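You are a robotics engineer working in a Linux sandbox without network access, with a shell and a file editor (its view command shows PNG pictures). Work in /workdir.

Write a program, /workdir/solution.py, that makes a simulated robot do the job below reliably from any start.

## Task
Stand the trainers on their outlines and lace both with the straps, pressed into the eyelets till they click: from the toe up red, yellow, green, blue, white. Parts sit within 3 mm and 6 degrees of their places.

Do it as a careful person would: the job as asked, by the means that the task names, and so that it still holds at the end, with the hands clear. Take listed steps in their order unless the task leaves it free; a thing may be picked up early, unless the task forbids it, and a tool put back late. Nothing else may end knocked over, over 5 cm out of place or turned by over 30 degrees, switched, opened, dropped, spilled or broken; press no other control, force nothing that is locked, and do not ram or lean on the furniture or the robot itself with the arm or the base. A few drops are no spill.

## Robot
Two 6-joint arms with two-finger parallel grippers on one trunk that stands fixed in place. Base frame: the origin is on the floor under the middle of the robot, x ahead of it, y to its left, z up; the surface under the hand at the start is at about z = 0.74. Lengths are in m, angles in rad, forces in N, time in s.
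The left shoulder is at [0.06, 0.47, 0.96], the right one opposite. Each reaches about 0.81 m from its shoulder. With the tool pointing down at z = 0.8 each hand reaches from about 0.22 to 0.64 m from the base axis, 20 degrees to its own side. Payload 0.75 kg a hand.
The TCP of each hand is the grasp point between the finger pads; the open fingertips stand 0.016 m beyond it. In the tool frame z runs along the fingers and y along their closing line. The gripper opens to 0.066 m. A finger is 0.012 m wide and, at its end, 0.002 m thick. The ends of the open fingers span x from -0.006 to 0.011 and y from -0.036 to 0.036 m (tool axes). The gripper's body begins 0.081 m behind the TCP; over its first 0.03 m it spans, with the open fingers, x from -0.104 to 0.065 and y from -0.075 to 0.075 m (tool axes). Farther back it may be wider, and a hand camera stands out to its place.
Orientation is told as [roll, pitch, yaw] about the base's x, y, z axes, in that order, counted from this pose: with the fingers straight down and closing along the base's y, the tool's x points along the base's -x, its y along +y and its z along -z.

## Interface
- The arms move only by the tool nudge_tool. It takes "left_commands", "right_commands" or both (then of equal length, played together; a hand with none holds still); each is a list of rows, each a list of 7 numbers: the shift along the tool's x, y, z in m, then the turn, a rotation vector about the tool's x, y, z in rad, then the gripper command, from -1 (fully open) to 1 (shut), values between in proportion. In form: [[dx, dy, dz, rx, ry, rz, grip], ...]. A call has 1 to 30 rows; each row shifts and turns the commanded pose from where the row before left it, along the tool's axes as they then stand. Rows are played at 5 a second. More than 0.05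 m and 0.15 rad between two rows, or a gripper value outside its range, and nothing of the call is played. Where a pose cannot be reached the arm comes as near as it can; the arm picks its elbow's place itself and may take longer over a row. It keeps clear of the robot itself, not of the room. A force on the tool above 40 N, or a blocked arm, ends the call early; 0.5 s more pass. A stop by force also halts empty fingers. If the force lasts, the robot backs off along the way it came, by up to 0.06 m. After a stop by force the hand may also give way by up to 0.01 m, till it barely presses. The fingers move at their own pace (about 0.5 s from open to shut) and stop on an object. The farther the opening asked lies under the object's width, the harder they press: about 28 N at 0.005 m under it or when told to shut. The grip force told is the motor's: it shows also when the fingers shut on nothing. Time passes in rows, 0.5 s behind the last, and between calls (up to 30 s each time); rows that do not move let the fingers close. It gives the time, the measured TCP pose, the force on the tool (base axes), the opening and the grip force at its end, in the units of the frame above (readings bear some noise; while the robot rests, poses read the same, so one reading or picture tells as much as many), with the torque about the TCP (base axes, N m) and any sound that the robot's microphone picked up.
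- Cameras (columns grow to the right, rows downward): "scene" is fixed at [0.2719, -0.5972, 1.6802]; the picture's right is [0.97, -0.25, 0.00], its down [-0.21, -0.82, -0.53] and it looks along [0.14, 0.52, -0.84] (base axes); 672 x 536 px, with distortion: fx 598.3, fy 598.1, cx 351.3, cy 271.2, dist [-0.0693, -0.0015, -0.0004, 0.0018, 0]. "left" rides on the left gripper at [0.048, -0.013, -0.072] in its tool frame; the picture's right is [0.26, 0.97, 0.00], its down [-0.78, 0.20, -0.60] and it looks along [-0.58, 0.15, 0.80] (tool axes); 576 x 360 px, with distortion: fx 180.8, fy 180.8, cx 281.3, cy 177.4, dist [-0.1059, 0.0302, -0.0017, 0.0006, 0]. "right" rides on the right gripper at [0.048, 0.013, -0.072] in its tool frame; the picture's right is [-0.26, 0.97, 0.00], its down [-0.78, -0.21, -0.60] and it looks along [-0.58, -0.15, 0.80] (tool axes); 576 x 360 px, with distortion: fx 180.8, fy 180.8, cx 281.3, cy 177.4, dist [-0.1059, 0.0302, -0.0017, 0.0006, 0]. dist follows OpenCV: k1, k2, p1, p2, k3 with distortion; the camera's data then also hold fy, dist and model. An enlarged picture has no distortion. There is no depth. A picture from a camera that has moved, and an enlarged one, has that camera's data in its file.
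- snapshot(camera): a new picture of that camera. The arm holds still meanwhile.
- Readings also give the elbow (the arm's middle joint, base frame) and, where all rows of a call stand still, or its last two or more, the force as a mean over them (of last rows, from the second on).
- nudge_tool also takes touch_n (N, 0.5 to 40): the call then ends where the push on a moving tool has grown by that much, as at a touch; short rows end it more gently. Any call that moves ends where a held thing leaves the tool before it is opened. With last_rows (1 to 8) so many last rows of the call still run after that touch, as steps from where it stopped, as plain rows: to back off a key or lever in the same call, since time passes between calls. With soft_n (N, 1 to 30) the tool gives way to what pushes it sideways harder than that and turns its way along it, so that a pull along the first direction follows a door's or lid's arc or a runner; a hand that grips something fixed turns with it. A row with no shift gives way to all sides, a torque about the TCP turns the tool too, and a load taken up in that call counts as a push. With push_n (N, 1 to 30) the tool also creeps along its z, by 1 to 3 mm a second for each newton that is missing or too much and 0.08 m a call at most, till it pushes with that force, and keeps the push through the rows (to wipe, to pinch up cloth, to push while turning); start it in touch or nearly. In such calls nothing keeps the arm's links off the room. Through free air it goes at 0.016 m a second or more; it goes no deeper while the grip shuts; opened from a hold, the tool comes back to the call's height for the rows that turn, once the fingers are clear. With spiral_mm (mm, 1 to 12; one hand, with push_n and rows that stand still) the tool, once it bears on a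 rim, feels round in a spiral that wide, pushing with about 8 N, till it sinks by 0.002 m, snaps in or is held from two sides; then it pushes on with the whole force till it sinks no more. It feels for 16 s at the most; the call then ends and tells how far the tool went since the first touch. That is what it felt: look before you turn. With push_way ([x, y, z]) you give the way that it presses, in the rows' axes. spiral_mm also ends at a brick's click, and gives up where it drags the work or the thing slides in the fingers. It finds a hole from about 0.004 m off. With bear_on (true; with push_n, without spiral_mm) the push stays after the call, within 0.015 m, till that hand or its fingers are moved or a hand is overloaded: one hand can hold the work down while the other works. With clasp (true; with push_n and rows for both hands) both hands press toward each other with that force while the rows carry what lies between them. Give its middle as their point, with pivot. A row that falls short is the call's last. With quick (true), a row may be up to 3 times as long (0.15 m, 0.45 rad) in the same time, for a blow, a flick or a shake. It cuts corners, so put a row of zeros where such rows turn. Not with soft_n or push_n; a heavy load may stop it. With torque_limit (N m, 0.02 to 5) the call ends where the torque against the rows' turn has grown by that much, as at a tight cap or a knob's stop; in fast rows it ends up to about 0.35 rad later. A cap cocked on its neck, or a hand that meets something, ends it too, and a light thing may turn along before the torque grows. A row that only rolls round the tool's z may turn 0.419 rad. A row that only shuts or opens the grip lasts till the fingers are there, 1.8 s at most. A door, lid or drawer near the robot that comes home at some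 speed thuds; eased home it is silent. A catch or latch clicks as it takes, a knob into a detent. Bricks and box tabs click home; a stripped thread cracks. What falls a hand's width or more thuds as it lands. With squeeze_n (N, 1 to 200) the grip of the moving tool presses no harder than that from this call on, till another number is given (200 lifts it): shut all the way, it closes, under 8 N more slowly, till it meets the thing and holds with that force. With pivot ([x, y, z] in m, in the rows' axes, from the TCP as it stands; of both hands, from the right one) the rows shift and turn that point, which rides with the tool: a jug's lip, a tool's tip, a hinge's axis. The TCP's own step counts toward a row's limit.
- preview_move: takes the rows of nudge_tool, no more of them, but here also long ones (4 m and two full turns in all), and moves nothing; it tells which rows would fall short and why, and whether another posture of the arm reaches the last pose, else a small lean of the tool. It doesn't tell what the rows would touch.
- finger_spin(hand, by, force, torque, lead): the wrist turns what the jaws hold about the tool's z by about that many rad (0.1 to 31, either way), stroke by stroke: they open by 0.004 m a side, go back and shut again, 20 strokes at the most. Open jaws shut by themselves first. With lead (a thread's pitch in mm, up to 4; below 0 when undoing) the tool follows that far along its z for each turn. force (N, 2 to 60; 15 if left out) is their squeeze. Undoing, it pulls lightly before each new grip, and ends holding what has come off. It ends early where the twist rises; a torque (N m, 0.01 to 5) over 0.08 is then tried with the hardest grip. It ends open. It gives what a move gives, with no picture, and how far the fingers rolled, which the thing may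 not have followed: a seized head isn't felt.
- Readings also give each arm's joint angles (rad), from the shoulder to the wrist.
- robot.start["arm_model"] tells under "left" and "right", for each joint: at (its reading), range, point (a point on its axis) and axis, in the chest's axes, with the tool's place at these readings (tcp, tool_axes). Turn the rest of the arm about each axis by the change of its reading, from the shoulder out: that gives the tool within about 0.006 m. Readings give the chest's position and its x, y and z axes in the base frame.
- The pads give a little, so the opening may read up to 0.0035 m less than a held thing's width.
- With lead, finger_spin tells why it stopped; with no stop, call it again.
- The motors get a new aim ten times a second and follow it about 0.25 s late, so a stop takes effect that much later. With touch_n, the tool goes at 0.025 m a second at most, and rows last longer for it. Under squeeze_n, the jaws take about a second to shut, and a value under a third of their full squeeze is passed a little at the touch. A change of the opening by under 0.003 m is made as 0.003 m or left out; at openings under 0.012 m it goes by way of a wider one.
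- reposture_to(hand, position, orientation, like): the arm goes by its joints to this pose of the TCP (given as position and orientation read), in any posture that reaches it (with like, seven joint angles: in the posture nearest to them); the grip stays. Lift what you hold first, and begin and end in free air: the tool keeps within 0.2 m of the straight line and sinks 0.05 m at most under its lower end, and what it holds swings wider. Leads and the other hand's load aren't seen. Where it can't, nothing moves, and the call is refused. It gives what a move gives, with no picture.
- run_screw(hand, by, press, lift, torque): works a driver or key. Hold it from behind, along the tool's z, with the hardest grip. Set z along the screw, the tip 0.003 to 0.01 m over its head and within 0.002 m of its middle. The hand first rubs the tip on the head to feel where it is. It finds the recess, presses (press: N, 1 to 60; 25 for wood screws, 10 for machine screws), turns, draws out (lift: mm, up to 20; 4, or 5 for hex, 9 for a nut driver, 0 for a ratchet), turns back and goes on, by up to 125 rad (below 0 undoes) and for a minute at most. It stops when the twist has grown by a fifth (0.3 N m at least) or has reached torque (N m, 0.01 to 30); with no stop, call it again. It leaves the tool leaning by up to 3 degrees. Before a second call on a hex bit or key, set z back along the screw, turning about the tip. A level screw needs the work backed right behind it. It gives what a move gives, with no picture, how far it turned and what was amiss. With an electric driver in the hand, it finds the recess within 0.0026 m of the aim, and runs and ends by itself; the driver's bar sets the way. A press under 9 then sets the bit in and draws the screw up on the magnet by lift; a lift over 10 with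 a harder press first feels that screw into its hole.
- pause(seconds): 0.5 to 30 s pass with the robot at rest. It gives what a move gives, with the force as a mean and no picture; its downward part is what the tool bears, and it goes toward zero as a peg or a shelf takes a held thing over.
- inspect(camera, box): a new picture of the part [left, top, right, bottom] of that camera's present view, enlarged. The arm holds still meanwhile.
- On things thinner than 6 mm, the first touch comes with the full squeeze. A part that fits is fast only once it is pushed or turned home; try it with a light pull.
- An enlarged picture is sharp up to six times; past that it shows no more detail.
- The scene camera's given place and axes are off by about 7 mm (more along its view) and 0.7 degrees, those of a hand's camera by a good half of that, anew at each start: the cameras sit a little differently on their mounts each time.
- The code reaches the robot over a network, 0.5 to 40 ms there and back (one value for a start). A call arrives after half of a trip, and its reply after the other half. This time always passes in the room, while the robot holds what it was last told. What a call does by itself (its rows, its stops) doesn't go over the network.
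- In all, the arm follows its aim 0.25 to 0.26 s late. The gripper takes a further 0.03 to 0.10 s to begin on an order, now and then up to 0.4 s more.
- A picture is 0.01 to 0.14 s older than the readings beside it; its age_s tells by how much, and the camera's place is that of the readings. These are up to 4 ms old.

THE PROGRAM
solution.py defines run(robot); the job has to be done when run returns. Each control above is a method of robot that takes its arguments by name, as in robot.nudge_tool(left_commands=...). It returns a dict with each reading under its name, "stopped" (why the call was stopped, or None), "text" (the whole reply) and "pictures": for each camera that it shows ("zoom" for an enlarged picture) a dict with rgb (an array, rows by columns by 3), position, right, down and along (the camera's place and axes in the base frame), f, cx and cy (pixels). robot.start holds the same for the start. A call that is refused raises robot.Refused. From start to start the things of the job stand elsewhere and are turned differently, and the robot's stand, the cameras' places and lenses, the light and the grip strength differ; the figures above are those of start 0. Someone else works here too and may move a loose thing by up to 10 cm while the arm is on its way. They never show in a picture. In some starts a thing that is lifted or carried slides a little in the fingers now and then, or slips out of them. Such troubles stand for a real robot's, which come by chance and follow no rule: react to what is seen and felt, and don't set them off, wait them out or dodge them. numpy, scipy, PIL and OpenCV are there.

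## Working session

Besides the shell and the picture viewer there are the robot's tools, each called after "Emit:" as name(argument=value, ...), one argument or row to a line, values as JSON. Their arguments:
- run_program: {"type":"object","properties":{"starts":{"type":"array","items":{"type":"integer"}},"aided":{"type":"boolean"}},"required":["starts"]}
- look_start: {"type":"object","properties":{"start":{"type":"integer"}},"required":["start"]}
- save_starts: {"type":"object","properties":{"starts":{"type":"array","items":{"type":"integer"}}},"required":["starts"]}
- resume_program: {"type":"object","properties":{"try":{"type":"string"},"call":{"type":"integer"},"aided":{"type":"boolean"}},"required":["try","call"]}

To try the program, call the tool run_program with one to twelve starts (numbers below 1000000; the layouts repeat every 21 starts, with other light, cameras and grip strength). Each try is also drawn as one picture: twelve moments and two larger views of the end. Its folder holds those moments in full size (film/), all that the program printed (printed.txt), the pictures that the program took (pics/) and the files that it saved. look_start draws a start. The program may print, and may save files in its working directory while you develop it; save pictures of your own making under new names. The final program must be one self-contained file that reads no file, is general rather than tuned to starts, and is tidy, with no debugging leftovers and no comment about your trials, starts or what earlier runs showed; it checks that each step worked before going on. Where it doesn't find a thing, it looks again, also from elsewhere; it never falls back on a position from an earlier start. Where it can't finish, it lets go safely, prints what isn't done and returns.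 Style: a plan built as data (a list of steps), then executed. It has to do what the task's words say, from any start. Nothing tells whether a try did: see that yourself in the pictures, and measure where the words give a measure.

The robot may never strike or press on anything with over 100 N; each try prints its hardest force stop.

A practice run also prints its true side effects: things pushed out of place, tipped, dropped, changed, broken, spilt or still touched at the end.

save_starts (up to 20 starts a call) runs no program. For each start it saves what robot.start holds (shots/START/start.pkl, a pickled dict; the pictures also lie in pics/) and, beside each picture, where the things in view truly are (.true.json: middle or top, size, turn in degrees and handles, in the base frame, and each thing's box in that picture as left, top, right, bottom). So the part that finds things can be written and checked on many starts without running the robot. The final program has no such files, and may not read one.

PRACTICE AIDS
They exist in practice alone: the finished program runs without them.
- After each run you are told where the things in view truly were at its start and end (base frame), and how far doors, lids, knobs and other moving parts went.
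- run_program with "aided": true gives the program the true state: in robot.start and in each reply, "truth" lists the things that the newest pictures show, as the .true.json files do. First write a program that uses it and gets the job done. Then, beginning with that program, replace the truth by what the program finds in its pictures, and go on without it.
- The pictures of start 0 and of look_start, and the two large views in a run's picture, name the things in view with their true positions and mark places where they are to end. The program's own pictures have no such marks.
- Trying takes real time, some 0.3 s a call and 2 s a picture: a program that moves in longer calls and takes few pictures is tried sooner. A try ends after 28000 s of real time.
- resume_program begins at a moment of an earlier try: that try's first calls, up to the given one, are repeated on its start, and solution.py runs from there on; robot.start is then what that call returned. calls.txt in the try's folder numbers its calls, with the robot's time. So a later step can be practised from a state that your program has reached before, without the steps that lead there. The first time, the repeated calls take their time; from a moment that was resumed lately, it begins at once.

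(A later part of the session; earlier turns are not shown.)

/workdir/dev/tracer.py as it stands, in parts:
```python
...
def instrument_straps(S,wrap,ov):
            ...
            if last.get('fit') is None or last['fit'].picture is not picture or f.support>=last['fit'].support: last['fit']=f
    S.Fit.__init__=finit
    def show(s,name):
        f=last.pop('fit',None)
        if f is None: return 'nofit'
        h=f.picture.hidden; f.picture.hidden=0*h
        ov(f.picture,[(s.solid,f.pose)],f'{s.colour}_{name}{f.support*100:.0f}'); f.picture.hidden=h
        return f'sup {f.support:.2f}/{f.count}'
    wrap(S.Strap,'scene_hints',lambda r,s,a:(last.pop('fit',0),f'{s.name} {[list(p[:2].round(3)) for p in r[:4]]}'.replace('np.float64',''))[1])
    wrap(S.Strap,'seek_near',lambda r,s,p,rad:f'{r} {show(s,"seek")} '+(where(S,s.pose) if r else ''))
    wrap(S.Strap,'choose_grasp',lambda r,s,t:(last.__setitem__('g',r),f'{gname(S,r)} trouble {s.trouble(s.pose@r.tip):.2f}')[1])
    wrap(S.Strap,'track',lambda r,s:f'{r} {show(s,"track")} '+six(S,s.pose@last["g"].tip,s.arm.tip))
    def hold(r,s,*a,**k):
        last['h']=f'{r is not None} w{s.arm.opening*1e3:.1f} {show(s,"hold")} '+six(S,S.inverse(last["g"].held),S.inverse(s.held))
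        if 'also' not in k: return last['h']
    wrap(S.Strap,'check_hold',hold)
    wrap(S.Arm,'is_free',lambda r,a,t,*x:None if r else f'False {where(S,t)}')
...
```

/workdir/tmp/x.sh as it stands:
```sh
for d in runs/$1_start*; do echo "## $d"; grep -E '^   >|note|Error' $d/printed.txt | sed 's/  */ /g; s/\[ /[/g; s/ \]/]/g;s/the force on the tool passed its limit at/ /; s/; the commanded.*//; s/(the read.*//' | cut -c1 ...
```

```bash
cd /workdir; bash tmp/x.sh 030 | sed 's/np.float64//g'
```

```text
## runs/030_start12
 > hooks [((0.42), 1), ((0.42), 1), (inf, -1), (inf, -1)]
 > pinched tilt40 elev65 way[0.2 0.4 0.9] ([0.578, -0.318, 0.755], -28.0, 7) tip [0.5786 -0.324 0.7611] w 0.0115 F [-9.2 -6.1 11.]
95s note right stopped in row 4 (right hand): the held thing left the tool
 > pull10 ([0.601, -0.304, 0.756], -73.0, 8) tip [0.582 -0.3136 0.7688] w 0.0 F [-6.9 -0.4 0.]
## runs/030_start14
 > hooks [((0.26), 1), ((0.26), 1), ((inf), -1), ((inf), -1)]
 > pinched tilt40 elev65 way[0.4 0.2 0.9] ([0.487, -0.361, 0.758], 119.0, 1) tip [0.5041 -0.3664 0.7606] w 0.0134 F [-5.5 -2.8 8.]
 > pull10 ([0.487, -0.361, 0.758], 119.0, 1) tip [0.5026 -0.3634 0.7603] w 0.0132 F [-15.7 -5.2 -0.9]
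 > pull20 ([0.486, -0.361, 0.758], 119.0, 1) tip [0.5021 -0.3611 0.7602] w 0.0132 F [-34. -14.2 2.2]
85s note right stopped in row 3 (right hand):   49 N 
 > pull26 ([0.486, -0.361, 0.758], 119.0, 2) tip [0.5009 -0.3606 0.7607] w 0.0134 F [-4. 0.7 0.9]
 > hooks [((0.0), 1), ((0.0), 1), ((0.0), -1), ((0.0), -1)]
 > pinched tilt0 elev15 way[0.9 0.4 0.2] ([0.486, -0.36, 0.758], 118.0, 1) tip [0.4957 -0.365 0.7579] w 0.0079 F [-3.8 -2.9 5.]
 > pull10 ([0.486, -0.36, 0.758], 118.0, 2) tip [0.4962 -0.3649 0.7577] w 0.0082 F [-27.5 -10. 9.6]
 > pull20 ([0.487, -0.36, 0.758], 118.0, 4) tip [0.4975 -0.3645 0.7573] w 0.0086 F [-33.3 -14.2 15.4]
108s note right stopped in row 2 (right hand):   46 N 
 > pull26 ([0.487, -0.36, 0.758], 118.0, 3) tip [0.4966 -0.365 0.7576] w 0.0082 F [4.2 0.7 4.]
 > end ([0.487, -0.36, 0.758], 118.0, 2) tip [0.4974 -0.3641 0.7837] w 0.0211 F [4. 0.6 -9.7]
## runs/030_start18
 > hooks [((0.0), 1), ((0.01), 1), ((0.22), -1), ((0.22), -1)]
 > pinched tilt40 elev65 way[0.4 -0.1 0.9] ([0.445, -0.361, 0.758], -108.0, 0) tip [0.451 -0.3584 0.7605] w 0.0126 F [-11.2 -3.6 10.7]
 > pull10 ([0.445, -0.361, 0.758], -107.0, 0) tip [0.4511 -0.3583 0.7604] w 0.0126 F [-20. 0.4 2.9]
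 > pull20 ([0.446, -0.361, 0.758], -107.0, 2) tip [0.4515 -0.3582 0.7608] w 0.0126 F [-28.4 2.2 -7.4]
 > pull26 ([0.446, -0.361, 0.758], -107.0, 3) tip [0.4518 -0.3583 0.761] w 0.013 F [-33.4 3. -13.7]
86s note right stopped in row 3 (right hand):   49 N 
 > pull32 ([0.446, -0.361, 0.758], -107.0, 3) tip [0.4517 -0.3587 0.761] w 0.0126 F [0.9 0.7 2.8]
 > hooks [((0.0), 1), ((0.0), 1), ((0.0), -1), ((0.0), -1)]
 > pinched tilt0 elev15 way[0.9 -0.3 0.2] ([0.446, -0.361, 0.758], -107.0, 2) tip [0.4497 -0.3572 0.7579] w 0.0079 F [-1.1 -0.4 5.9]
 > pull10 ([0.446, -0.361, 0.758], -107.0, 2) tip [0.4501 -0.3572 0.7576] w 0.0079 F [-14.5 1.7 10.1]
 > pull20 ([0.446, -0.361, 0.758], -107.0, 3) tip [0.4507 -0.3572 0.7576] w 0.0079 F [-33.2 3.8 14.6]
113s note right stopped in row 3 (right hand):   47 N 
 > pull26 ([0.446, -0.361, 0.758], -107.0, 3) tip [0.4501 -0.3572 0.7577] w 0.0079 F [-5.7 -0.4 3.6]
 > end ([0.446, -0.361, 0.758], -107.0, 2) tip [0.4533 -0.3574 0.7855] w 0.0209 F [-1.2 -0.9 -10.6]
## runs/030_start26
 > hooks [((0.0), 1), ((0.0), 1), ((0.0), -1), ((0.0), -1)]
 > pinched tilt0 elev15 way[1. -0.1 0.3] ([0.512, -0.359, 0.758], -96.0, 1) tip [0.5078 -0.3626 0.759] w 0.0078 F [6.1 1.4 6.]
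 > pull10 ([0.512, -0.359, 0.758], -96.0, 1) tip [0.5086 -0.3625 0.7585] w 0.0081 F [-23.7 -2.6 6.1]
77s note right stopped in row 4 (right hand):   44 N 
 > pull20 ([0.513, -0.359, 0.758], -96.0, 1) tip [0.5085 -0.362 0.7582] w 0.0081 F [-3.6 0. 1.3]
 > hooks [((0.36), 1), ((0.36), 1), ((inf), -1), ((inf), -1)]
94s note right stopped in row 5 (right hand):   40 N 
95s note right stopped in row 1 (right hand):   47 N 
 > pinched tilt40 elev65 way[0.4 -0. 0.9] ([0.514, -0.359, 0.758], -97.0, 5) tip [0.5088 -0.3519 0.7708] w 0.0 F [-9.3 -1. 8.8]
 > pull10 ([0.514, -0.359, 0.758], -97.0, 5) tip [0.518 -0.3556 0.7779] w 0.0 F [-1.4 0. -6.4]
 > end ([0.514, -0.359, 0.758], -96.0, 6) tip [0.5022 -0.3555 0.794] w 0.0211 F [11.2 3.5 -12.1]
## runs/030_start5
 > hooks [((0.37), 1), ((0.37), 1), (inf, -1), ((inf), -1)]
76s note right stopped in row 1 (right hand):   40 N 
 > pinched tilt40 elev65 way[0.4 -0. 0.9] ([0.513, -0.359, 0.758], -96.0, 6) tip [0.5106 -0.3563 0.7658] w 0.0069 F [-15.6 -1. 13.1]
 > pull10 ([0.514, -0.359, 0.758], -96.0, 11) tip [0.511 -0.3564 0.7682] w 0.0028 F [-25.7 -1.8 4.8]
78s note right stopped in row 2 (right hand): the held thing left the tool
 > pull20 ([0.514, -0.359, 0.759], -96.0, 12) tip [0.5327 -0.3599 0.7905] w 0.0 F [1.5 1.5 -2.3]
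 > hooks [((0.0), 1), ((0.0), 1), ((0.0), -1), ((0.0), -1)]
 > pinched tilt0 elev15 way[1. -0.1 0.1] ([0.514, -0.359, 0.759], -96.0, 11) tip [0.5111 -0.3613 0.7605] w 0.008 F [-4.2 -1.7 6.4]
 > pull10 ([0.514, -0.359, 0.759], -96.0, 12) tip [0.5122 -0.3615 0.7598] w 0.008 F [-20.2 -0.7 12.1]
99s note right stopped in row 3 (right hand):   44 N 
 > pull20 ([0.515, -0.359, 0.759], -96.0, 12) tip [0.5118 -0.3612 0.76] w 0.008 F [-0.7 0.9 2.3]
 > end ([0.515, -0.359, 0.759], -96.0, 11) tip [0.52 -0.3598 0.7874] w 0.0209 F [-2. -1.1 -9.1]
```

```bash
cd /workdir && wc -l src/*.py dev/*.py
```

```text
   105 src/10_geometry.py
   171 src/20_shapes.py
   262 src/30_vision.py
   311 src/40_arm.py
    46 src/50_calibration.py
   111 src/60_spotting.py
   171 src/70_trainer.py
    53 src/75_grasps.py
   302 src/80_strap.py
    40 src/90_main.py
    68 dev/ba_eye.py
    31 dev/calib.py
    64 dev/e1.py
    47 dev/e2.py
    13 dev/e3.py
    10 dev/e4.py
    24 dev/e5.py
    37 dev/e6.py
    32 dev/e7.py
    17 dev/e8.py
    52 dev/e9.py
     7 dev/ed.py
    68 dev/hooks.py
   123 dev/lib.py
    95 dev/strap.py
    75 dev/tracer.py
  2335 total
```

```bash
cd /workdir && cat src/10_geometry.py src/20_shapes.py src/30_vision.py
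```

```text
"""Stand two trainers on their outlines and lace them with press-in straps.

Every part is found by fitting its outline to enlarged pictures, so that it is
known relative to the fingers that are about to touch it.  Lengths are in
metres unless a name or a factor MM says otherwise.
"""
import re

import cv2
import numpy as np
from scipy.interpolate import CubicSpline
from scipy.optimize import least_squares
from scipy.spatial.transform import Rotation

MM = 0.001
DEG = np.pi / 180
X, Y, Z = np.eye(3)
TABLE = 0.74
WORKSPACE = np.array([[0.18, -0.5, TABLE], [0.82, 0.58, TABLE + 0.03]])
CLEAR = TABLE + 0.175


class Failed(Exception):
    """A step did not work."""


# ---------------------------------------------------------------- geometry

def unit(v):
    v = np.asarray(v, float)
    return v / np.linalg.norm(v, axis=-1, keepdims=True)


def rot(vector):
    return cv2.Rodrigues(np.asarray(vector, float))[0]


def rotvec(matrix):
    return Rotation.from_matrix(matrix[:3, :3]).as_rotvec()


def pose(rotation=None, place=None):
    out = np.eye(4)
    if rotation is not None:
        out[:3, :3] = rotation
    if place is not None:
        out[:3, 3] = place
    return out


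def shift(vector):
    return pose(None, vector)


def step(six):
    """The pose for a shift and a rotation vector."""
    return pose(rot(six[3:]), six[:3])


def between(a, b):
    """Shift and rotation vector that lead from pose a to pose b, in a's axes."""
    d = inverse(a) @ b
    return np.r_[d[:3, 3], rotvec(d)]


def inverse(m):
    return pose(m[:3, :3].T, -m[:3, :3].T @ m[:3, 3])


def carry(m, points):
    return np.asarray(points) @ m[:3, :3].T + m[:3, 3]


def frame(z, y, place):
    """The pose with this z axis whose y axis is as near to y as it can be."""
    z = unit(z)
    y = unit(y - z * np.dot(y, z))
    return pose(np.c_[np.cross(y, z), y, z], place)


def flat(x, y, z, yaw):
    return pose(rot(Z * yaw), [x, y, z])


def yaw_of(m):
    return np.arctan2(m[1, 0], m[0, 0])


def heading(azimuth):
    return np.array([np.cos(azimuth), np.sin(azimuth), 0.0])


def downward(tilt, azimuth):
    """The direction that points down and leans by tilt toward azimuth."""
    return np.sin(tilt) * heading(azimuth) - np.cos(tilt) * Z


def gap(a, b):
    return np.linalg.norm(a[:3, 3] - b[:3, 3])


def angle(a, b):
    return np.linalg.norm(rotvec(a[:3, :3].T @ b[:3, :3]))


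# ------------------------------------------------------------------ shapes
# Strap axes: x along it, z up (the pins point down), origin midway between
# the undersides of its two heads.  Trainer axes: x from toe to heel, origin
# under its middle.  Tip axes: the tool's, origin midway between the fingertips.

COLOURS = ("red", "yellow", "green", "blue", "white")
PIN_SPAN = dict(zip(COLOURS, np.array([48.55, 53.1, 54.8, 56.5, 59.5]) * MM))
PIN_LENGTH = 8.5 * MM
BLOCK_HALF = np.array([7.94, 4.47, 5.39]) * MM
BLOCK = np.array([0, 0, 9.56]) * MM
EYELETS = np.array([
    [[-33.30, -24.46, 80.59], [-33.29, 24.09, 80.59]],
    [[-17.40, -27.20, 89.41], [-17.40, 25.91, 89.41]],
    [[-1.55, -28.22, 98.26], [-1.55, 26.57, 98.26]],
    [[14.32, -29.06, 107.10], [14.32, 27.43, 107.10]],
    [[30.38, -30.57, 114.70], [30.38, 28.95, 114.70]]]) * MM
EYELET_SLOPES = np.array([30, 30, 30, 30, 20]) * DEG
SEAT_HEIGHT = 2.9 * MM
BOARD = TABLE + 0.0125
RACK = TABLE + 0.014
OUTLINES_APART = 0.136
TIP = shift([0.0025, 0, 0.016])
FULL_OPENING = 0.066


def circle(count):
    t = np.linspace(0, 2 * np.pi, count, endpoint=False)
    return np.c_[np.cos(t), np.sin(t), np.zeros(count)]


class Solid:
    """A union of convex lumps, seen by its silhouette."""

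    def __init__(self, lumps, shown=None):
        self.lumps = lumps
        self.points = np.vstack(lumps)
        self.shown = shown

    def hulls(self, picture, where):
        for lump in self.lumps:
            uv = picture.project(carry(where, lump))
            order = cv2.convexHull(uv.astype(np.float32), returnPoints=False)[:, 0]
            yield lump[order], uv[order]

    def outline(self, picture, where, spacing=4.0):
        """Points on the silhouette and its outward normals in the picture."""
        points, normals, owners, sides = [], [], [], []
        for k, (corners, uv) in enumerate(self.hulls(picture, where)):
            edge = np.roll(uv, -1, 0) - uv
            length = np.linalg.norm(edge, axis=1) + 1e-9
            out = np.c_[edge[:, 1], -edge[:, 0]] / length[:, None]
            out *= np.sign((out * (uv - uv.mean(0))).sum())
            sides.append((out, (out * uv).sum(1)))
            run = np.r_[0, np.cumsum(length)]
            at = np.arange(spacing / 2, run[-1], spacing)
            i = np.searchsorted(run, at) - 1
            part = ((at - run[i]) / length[i])[:, None]
            points.append(corners[i] * (1 - part) + np.roll(corners, -1, 0)[i] * part)
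            normals.append(out[i])
            owners.append(np.full(len(i), k))
        points, normals, owners = map(np.concatenate, (points, normals, owners))
        probes = picture.project(carry(where, points)) + 1.5 * normals
        keep = self.shown(points) if self.shown else np.ones(len(points), bool)
        for k, (out, offset) in enumerate(sides):
            keep &= (owners == k) | ((probes @ out.T - offset).max(1) > 0)
        return points[keep], normals[keep]

    def mask(self, picture, where):
        out = np.zeros(picture.rgb.shape[:2], np.uint8)
        for _, uv in self.hulls(picture, where):
            corners = np.round(np.clip(uv, -8000, 8000) * 8).astype(np.int32)
            cv2.fillConvexPoly(out, corners, 1, shift=3)
        return out


def strap_solid(colour):
    half, ring = PIN_SPAN[colour] / 2, circle(16)
    t = np.linspace(0, np.pi / 2, 4)
    ball = np.array([[np.cos(a) * np.cos(b), np.cos(a) * np.sin(b), np.sin(a)]
                     for a in t for b in t])
    corner = BLOCK_HALF + (ball - 1) * 2.4 * MM
    lumps = [BLOCK + np.vstack([corner * [i, j, k]
                                for i in (-1, 1) for j in (-1, 1) for k in (-1, 1)])]
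    for end in (-1, 1):
        for profile in ([(3.9, 0), (3.9, 3.04), (3.06, 3.88)],
                        [(1.44, 0), (1.44, -6.9), (0.6, -8.5)]):
            lumps.append(np.vstack([(ring * r + Z * z) * MM + X * end * half
                                    for r, z in profile]))
        cuts = [X * end * x + MM * (ring[:, [2, 0, 1]] * [0, 3.23, 1.7]
                                    + Z * (7.11 - 5.05 * (x / half) ** 1.94))
                for x in np.linspace(7 * MM, half - 2 * MM, 4)]
        lumps += [np.vstack(cuts[i:i + 2]) for i in range(3)]
    return Solid(lumps)


STRAPS = {colour: strap_solid(colour) for colour in COLOURS}
SEATED = {colour: Solid(solid.lumps, lambda points: points[:, 2] > -MM) for colour, solid in STRAPS.items()}


def finger_solid(opening, length=0.022):
    lumps = [np.array([[x, side * (opening / 2 + y), -back]
                       for back in (0, length)
                       for x, skew in ((4.95 * MM + 0.199 * back, 0.028),
                                       (-4.95 * MM - 0.339 * back, -0.028))
                       for y in (0.089 * back - 0.09 * MM, 1.48 * MM + (0.408 + skew) * back)])
             for side in (-1, 1)]
    return Solid(lumps, lambda points: points[:, 2] > 0.002 - length)


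def lattice(low, high, spacing):
    """Points that fill a box."""
    axes = [np.linspace(a, b, int((b - a) / spacing) + 2) for a, b in zip(low, high)]
    return np.stack(np.meshgrid(*axes), -1).reshape(-1, len(axes))


HAND = MM * np.vstack([lattice(low, high, 16) for low, high in (
    ([-22, -75, -120], [22, 75, -97]),
    ([-107, -24, -150], [-30, 24, -97]),
    ([30, -28, -110], [63, 28, -88]),
    ([-35, -40, -220], [35, 40, -120]))])


class Eyelets:
    """The metal rings of one trainer, seen by their inner and outer edges."""

    RADIUS, WIRE = 3.45 * MM, 0.7 * MM

    def __init__(self, mirrored):
        self.pairs = EYELETS * [1, -1 if mirrored else 1, 1]
        self.points = self.pairs.reshape(-1, 3)

    def rings(self):
        """For each ring: its middle, its axis and its spokes."""
        for pair, slope in zip(self.pairs, EYELET_SLOPES):
            for middle in pair:
                lean = rot(-Y * slope) @ rot(-X * np.sign(middle[1]) * 7.5 * DEG)
                yield middle, lean[:, 2], self.RADIUS * circle(14) @ lean.T

    def outline(self, picture, where):
        eye = carry(inverse(where), picture.pose[:3, 3])
        points, outward = [], []
        for middle, axis, spokes in self.rings():
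            across = unit(np.cross(np.cross(axis, spokes), middle + spokes - eye))
            for sign in (1, -1):
                points.append(middle + spokes + sign * self.WIRE * across)
                outward.append(sign * across)
        points, outward = np.vstack(points), np.vstack(outward)
        uv = picture.project(carry(where, points))
        return points, unit(picture.project(carry(where, points + outward * 1e-4)) - uv)


class Outline:
    """A sole's outline painted on the board, in the axes of the trainer that belongs there."""

    SIDES = [-1.7, 18.5, 35.8, 40.0, 38.2, 34.8, 40.2, 49.8, 52.4, 49.9, 41.5, 28.0, 10.8,
             -8.0, -26.5, -41.2, -50.3, -52.4, -47.6, -42.5, -42.9, -44.0, -39.4, -22.1, -1.7]

    def __init__(self, mirrored):
        side = CubicSpline(np.linspace(0, 2 * np.pi, len(self.SIDES)), self.SIDES, bc_type="periodic")
        t = np.linspace(0, 2 * np.pi, 160, endpoint=False)
        mirror = [1, -1 if mirrored else 1, 1]
        self.points = np.c_[148.0 * np.cos(t), side(t), 0 * t] * mirror * MM
        self.outward = unit(np.c_[side(t, 1), 148.0 * np.sin(t), 0 * t]) * mirror

    def outline(self, picture, where):
        along = np.cross(Z, self.outward)
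        uv, beside, out = (picture.project(carry(where, self.points + 1e-4 * way))
                           for way in (0, along, self.outward))
        normals = unit(beside - uv)[:, ::-1] * [1, -1]
        return self.points, normals * np.sign((normals * (out - uv)).sum(1))[:, None]

# ------------------------------------------------------------------ vision

def blur(image, sigma):
    return cv2.GaussianBlur(image, (0, 0), sigma)


def camera_pose(data):
    u, _, v = np.linalg.svd(np.c_[data["right"], data["down"], data["along"]])
    return pose(u @ v, data["position"])


class Picture:
    """An enlarged picture, which has no distortion, and where it was taken from."""

    def __init__(self, data, where, joints=None):
        self.rgb = data["rgb"]
        self.f = data["f"]
        self.centre = np.array([data["cx"], data["cy"]])
        self.size = np.array(self.rgb.shape[1::-1])
        self.pose = where
        self.joints = joints
        self.hidden = np.zeros(self.rgb.shape[:2], np.uint8)
        self.layers = {}

    def local(self, points):
        return (np.asarray(points) - self.pose[:3, 3]) @ self.pose[:3, :3]

    def project(self, points):
        p = self.local(points)
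        return p[..., :2] / np.maximum(p[..., 2:], 1e-3) * self.f + self.centre

    def on_level(self, uv, height):
        """Where the rays through these pixels meet the level at this height."""
        xy = (np.asarray(uv, float) - self.centre) / self.f
        rays = np.c_[xy, np.ones(len(xy))] @ self.pose[:3, :3].T
        return self.pose[:3, 3] + rays * ((height - self.pose[2, 3]) / rays[:, 2])[:, None]

    def pixels_per_metre(self, point):
        return self.f / self.local(point)[2]

    def shows(self, uv):
        inside = (uv > 2).all(-1) & (uv < self.size - 3).all(-1)
        i = np.clip(uv, 0, self.size - 1).astype(int)
        return inside & (self.hidden[i[..., 1], i[..., 0]] == 0)

    def hide(self, solid, where, margin=3):
        grown = cv2.dilate(solid.mask(self, where), np.ones((2 * margin + 1,) * 2, np.uint8))
        self.hidden = self.hidden | grown

    def layer(self, name):
        """A grey picture that is high where the pixels look like the named stuff."""
        if name not in self.layers:
            r, g, b = cv2.split(blur(self.rgb.astype(np.float32), 0.7))
            total = (r + g + b + 60) / 2
            self.layers[name] = {
                "red": lambda: (r - 1.5 * g + 0.5 * b) / total,
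                "yellow": lambda: ((r + g) / 2 - b) / total,
                "green": lambda: (g - (r + b) / 2) / total,
                "blue": lambda: (b - r) / total,
                "white": lambda: (np.minimum(np.minimum(r, g), b) - 1.5 * np.maximum(r - b - total / 8, 0)) / 255,
                "metal": lambda: np.minimum(np.minimum(r, g), b) / 255,
                "finger": lambda: -np.minimum(np.maximum(np.maximum(r, g), b), 130) / 255,
                "paint": lambda: (b - r) / total,
            }[name]()
        return self.layers[name]


def sample(layer, uv):
    uv = uv.astype(np.float32)
    return cv2.remap(layer, uv[..., 0], uv[..., 1], cv2.INTER_LINEAR,
                     borderMode=cv2.BORDER_REPLICATE)


def nearest_edges(layer, uv, normals, reach, shaded):
    """How far along each normal the layer falls off most steeply, and how steeply.

    A shaded thing may also be darker than what lies behind it.
    """
    s = np.arange(-np.ceil(reach) - 1, np.ceil(reach) + 2)
    values = sample(layer, uv[:, None] + s[None, :, None] * normals[:, None])
    fall, s = values[:, :-2] - values[:, 2:], s[1:-1]
    if shaded:
        fall = np.maximum(fall, -0.8 * fall)
    k = np.clip((fall * np.exp(-(s / reach) ** 2)).argmax(1), 1, len(s) - 2)
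    before, peak, after = (fall[np.arange(len(k)), k + d] for d in (-1, 0, 1))
    fine = (after - before) / (2 * np.maximum(2 * peak - before - after, 1e-6))
    return s[k] + np.clip(fine, -1, 1), peak


class Fit:
    """A shape's pose, refined from a guess by the edges in one picture.

    spread: how far the guess may be off, as shifts and turns in the shape's axes.
    reach: how far from the guess an edge is looked for at first.
    """

    def __init__(self, picture, shape, stuff, guess, spread, reach, contrast=0.02):
        self.picture, self.pose = picture, guess
        self.support, self.count, self.information = 0.0, 0, np.zeros((6, 6))
        stiffness = 1 / np.asarray(spread, float) ** 2
        layer = picture.layer(stuff)
        first = reach * picture.pixels_per_metre(carry(guess, shape.points.mean(0)))
        reaches = [r for r in first * 0.62 ** np.arange(8) if r > 3.5] + [3.5, 3, 3]
        for r in reaches:
            points, normals = shape.outline(picture, self.pose)
            uv = picture.project(carry(self.pose, points))
            seen = picture.shows(uv)
            if seen.sum() < 12:
                return
            points, normals, uv = points[seen], normals[seen], uv[seen]
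            along, steep = nearest_edges(blur(layer, r / 10) if r > 8 else layer, uv, normals, r,
                                         stuff == "white")
            targets = uv + normals * along[:, None]
            clear = np.clip(steep / max(np.percentile(steep, 60), 1e-4), 0, 1) ** 2
            scale = max(r / 4, 0.7)
            for _ in range(3):
                world = carry(self.pose, points)
                miss = ((picture.project(world) - targets) * normals).sum(1)
                p = picture.local(world)
                pull = np.c_[normals, -(normals * p[:, :2]).sum(1) / p[:, 2]] * picture.f / p[:, 2:]
                pull = pull @ picture.pose[:3, :3].T @ self.pose[:3, :3]
                slope = np.c_[pull, np.cross(points, pull)]
                weight = clear / (scale ** 2 + miss ** 2) / 4
                self.information = slope.T @ (slope * weight[:, None])
                self.pose = self.pose @ step(-np.linalg.solve(
                    self.information + np.diag(stiffness),
                    slope.T @ (weight * miss) + stiffness * between(guess, self.pose)))
        tangents = normals[:, ::-1] * [1, -1]
        askew = abs(sample(layer, (targets + tangents)[None]) - sample(layer, (targets - tangents)[None]))[0]
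        agree = (abs(miss) < 1.3) & (steep > contrast) & (askew < 0.7 * steep)
        self.support, self.count = agree.mean(), int(agree.sum())


def spread(shifts, turns):
    """Six uncertainties from millimetres and degrees, each one number or three."""
    return np.r_[np.broadcast_to(shifts, 3) * MM, np.broadcast_to(turns, 3) * DEG]


def slide(picture, solid, stuff, where, reach, part=None):
    """The shift in pixels, up to reach, that best lays a silhouette on the picture."""
    scale = picture.pixels_per_metre(carry(where, solid.points.mean(0)))
    fine, wide = max(0.4 * MM * scale, 1), 1.8 * MM * scale
    mask = solid.mask(picture, where).astype(np.float32)
    pattern = blur(mask, fine) - blur(mask, wide)
    if part is not None:
        pattern *= part
    layer = picture.layer(stuff)
    pad = int(reach * scale)
    seen = (picture.hidden == 0).astype(np.float32)
    detail = seen * (blur(layer, fine) - blur(layer * seen, wide) / (blur(seen, wide) + 1e-3))
    detail = cv2.copyMakeBorder(detail, *[pad] * 4, cv2.BORDER_CONSTANT, value=0)
    _, score, _, at = cv2.minMaxLoc(cv2.matchTemplate(detail, pattern, cv2.TM_CCORR))
    return np.array(at, float) - pad, score / max((pattern ** 2).sum(), 1e-6)


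def bright_rings(picture, diameter):
    """Middles of the bright rings of about this many pixels that lie on black."""
    layer = picture.layer("metal")
    size = int(diameter) | 1
    ridges = cv2.morphologyEx(layer, cv2.MORPH_TOPHAT, np.ones((size, size), np.uint8))
    bright = ((ridges > 0.13) & (layer - ridges < 0.27)).astype(np.uint8)
    _, labels, stats, _ = cv2.connectedComponentsWithStats(bright)
    found = []
    for x, y, w, h, _ in stats[1:]:
        if 0.55 * diameter < max(w, h) < 1.9 * diameter and min(w, h) > 0.25 * diameter:
            middle = np.array([x + (w - 1) / 2, y + (h - 1) / 2])
            if layer[int(middle[1] + 0.5), int(middle[0] + 0.5)] < 0.75 * layer[y:y + h, x:x + w].max():
                found.append(middle)
    return np.array(found).reshape(-1, 2)


def spot_eyelets(picture, eyelets, near, radius):
    """Roughly, the pose of a trainer whose eyelets lie within radius of a point."""
    model, floor = eyelets.points, near[2] - eyelets.points[:, 2].mean()
    uv = bright_rings(picture, 8.3 * MM * picture.pixels_per_metre(near))
    uv = uv[np.linalg.norm(picture.on_level(uv, near[2]) - near, axis=1) < radius]
    if len(uv) < 6:
        return None
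    places = np.array([picture.on_level(uv, floor + point[2])[:, :2] for point in model])
    best, best_score = None, 5.0
    for a, b in ((0, 6), (1, 7), (2, 8), (3, 9), (0, 1), (4, 5), (8, 9)):
        span = (model[b] - model[a])[:2]
        seen = places[b][None] - places[a][:, None]
        fitting = abs(np.linalg.norm(seen, axis=2) / np.linalg.norm(span) - 1) < 0.15
        for i, j in zip(*np.nonzero(fitting)):
            yaw = np.arctan2(*seen[i, j][::-1]) - np.arctan2(*span[::-1])
            middle = places[a, i] + places[b, j] - (rot(Z * yaw) @ (model[a] + model[b]))[:2]
            guess = flat(*middle / 2, floor, yaw)
            misses = np.linalg.norm(places - carry(guess, model)[:, None, :2], axis=2)
            score = np.exp(-(misses.min(1) / (6 * MM)) ** 2).sum()
            if score > best_score:
                best, best_score = guess, score
    return best


def fit_eyelets(picture, eyelets, guess, doubt, reach=6 * MM):
    """Fit a trainer by its rings, each sought within reach of where the guess has it."""
    layer, middles, targets = picture.layer("metal"), [], []
    for middle, _, spokes in eyelets.rings():
        scale = picture.pixels_per_metre(carry(guess, middle))
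        shifts = scale * lattice([-reach] * 2, [reach] * 2, 0.4 * MM)[:, None]
        inner, wire, outer = (picture.project(carry(guess, middle + k * spokes)) + shifts
                              for k in (0.45, 1, 1.55))
        ridge = sample(layer, wire) - np.maximum(sample(layer, inner), sample(layer, outer))
        score = (np.clip(ridge, -0.05, 0.15) * picture.shows(wire)).mean(1)
        if score.max() > 0.05:
            middles.append(middle)
            targets.append(picture.project(carry(guess, middle))
                           + shifts[score > 0.93 * score.max(), 0].mean(0))
    centre = shift(eyelets.points.mean(0))

    def residuals(six):
        seen = picture.project(carry(guess @ centre @ step(six) @ inverse(centre), middles))
        return np.r_[(seen - targets).ravel() / (0.3 * MM * scale), six / doubt]

    if middles:
        six = least_squares(residuals, np.zeros(6), x_scale=0.01, loss="soft_l1").x
        six = least_squares(residuals, six, x_scale=0.01, loss="cauchy").x
        guess = guess @ centre @ step(six) @ inverse(centre)
    return Fit(picture, eyelets, "metal", guess, doubt, 0.8 * MM)


def find_eyelets(picture, eyelets, near, radius):
    """The pose of a trainer near a point; the rows look alike, so their neighbours are tried too."""
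    guess = spot_eyelets(picture, eyelets, near, radius)
    if guess is None:
        return None
    row = (eyelets.pairs[2] - eyelets.pairs[1]).mean(0)
    fits = [fit_eyelets(picture, eyelets, guess @ shift(k * row), spread(15, 8), 8 * MM)
            for k in (0, -1, 1)]
    return max(fits, key=lambda fit: fit.count).pose


class Map:
    """A level of the room seen from above, redrawn from a picture."""

    def __init__(self, picture, low, high, height, spacing):
        self.picture, self.low, self.spacing = picture, np.array(low[:2]), spacing
        x, y = np.meshgrid(*(np.arange(a, b, spacing) for a, b in zip(low[:2], high[:2])))
        self.points = np.stack([x, y, np.full_like(x, height)], -1)
        self.uv = picture.project(self.points)

    def layer(self, name):
        fine = self.spacing * self.picture.pixels_per_metre(self.points.mean((0, 1)))
        return sample(blur(self.picture.layer(name), 0.3 * fine), self.uv)


def spot_board(picture):
    """Roughly, the pose of the point midway between the two outlines."""
    seen = Map(picture, *WORKSPACE, BOARD, 3 * MM)
    paint, best = np.clip(seen.layer("paint"), -0.35, 0), (0.4, None)
    for yaw in np.arange(-20, 21, 2.5) * DEG:
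        pattern = np.zeros((89, 109), np.uint8)
        for side in (-1, 1):
            points = (Outline(side > 0).points + Y * side * OUTLINES_APART / 2) @ rot(Z * yaw).T
            cv2.fillPoly(pattern, [np.round(points[:, :2] / seen.spacing + [54, 44]).astype(int)], 1)
        match = cv2.matchTemplate(paint, pattern.astype(np.float32), cv2.TM_CCOEFF_NORMED)
        _, score, _, (column, row) = cv2.minMaxLoc(match)
        if score > best[0]:
            best = score, flat(*seen.points[row + 44, column + 54], yaw)
    return best[1]
```

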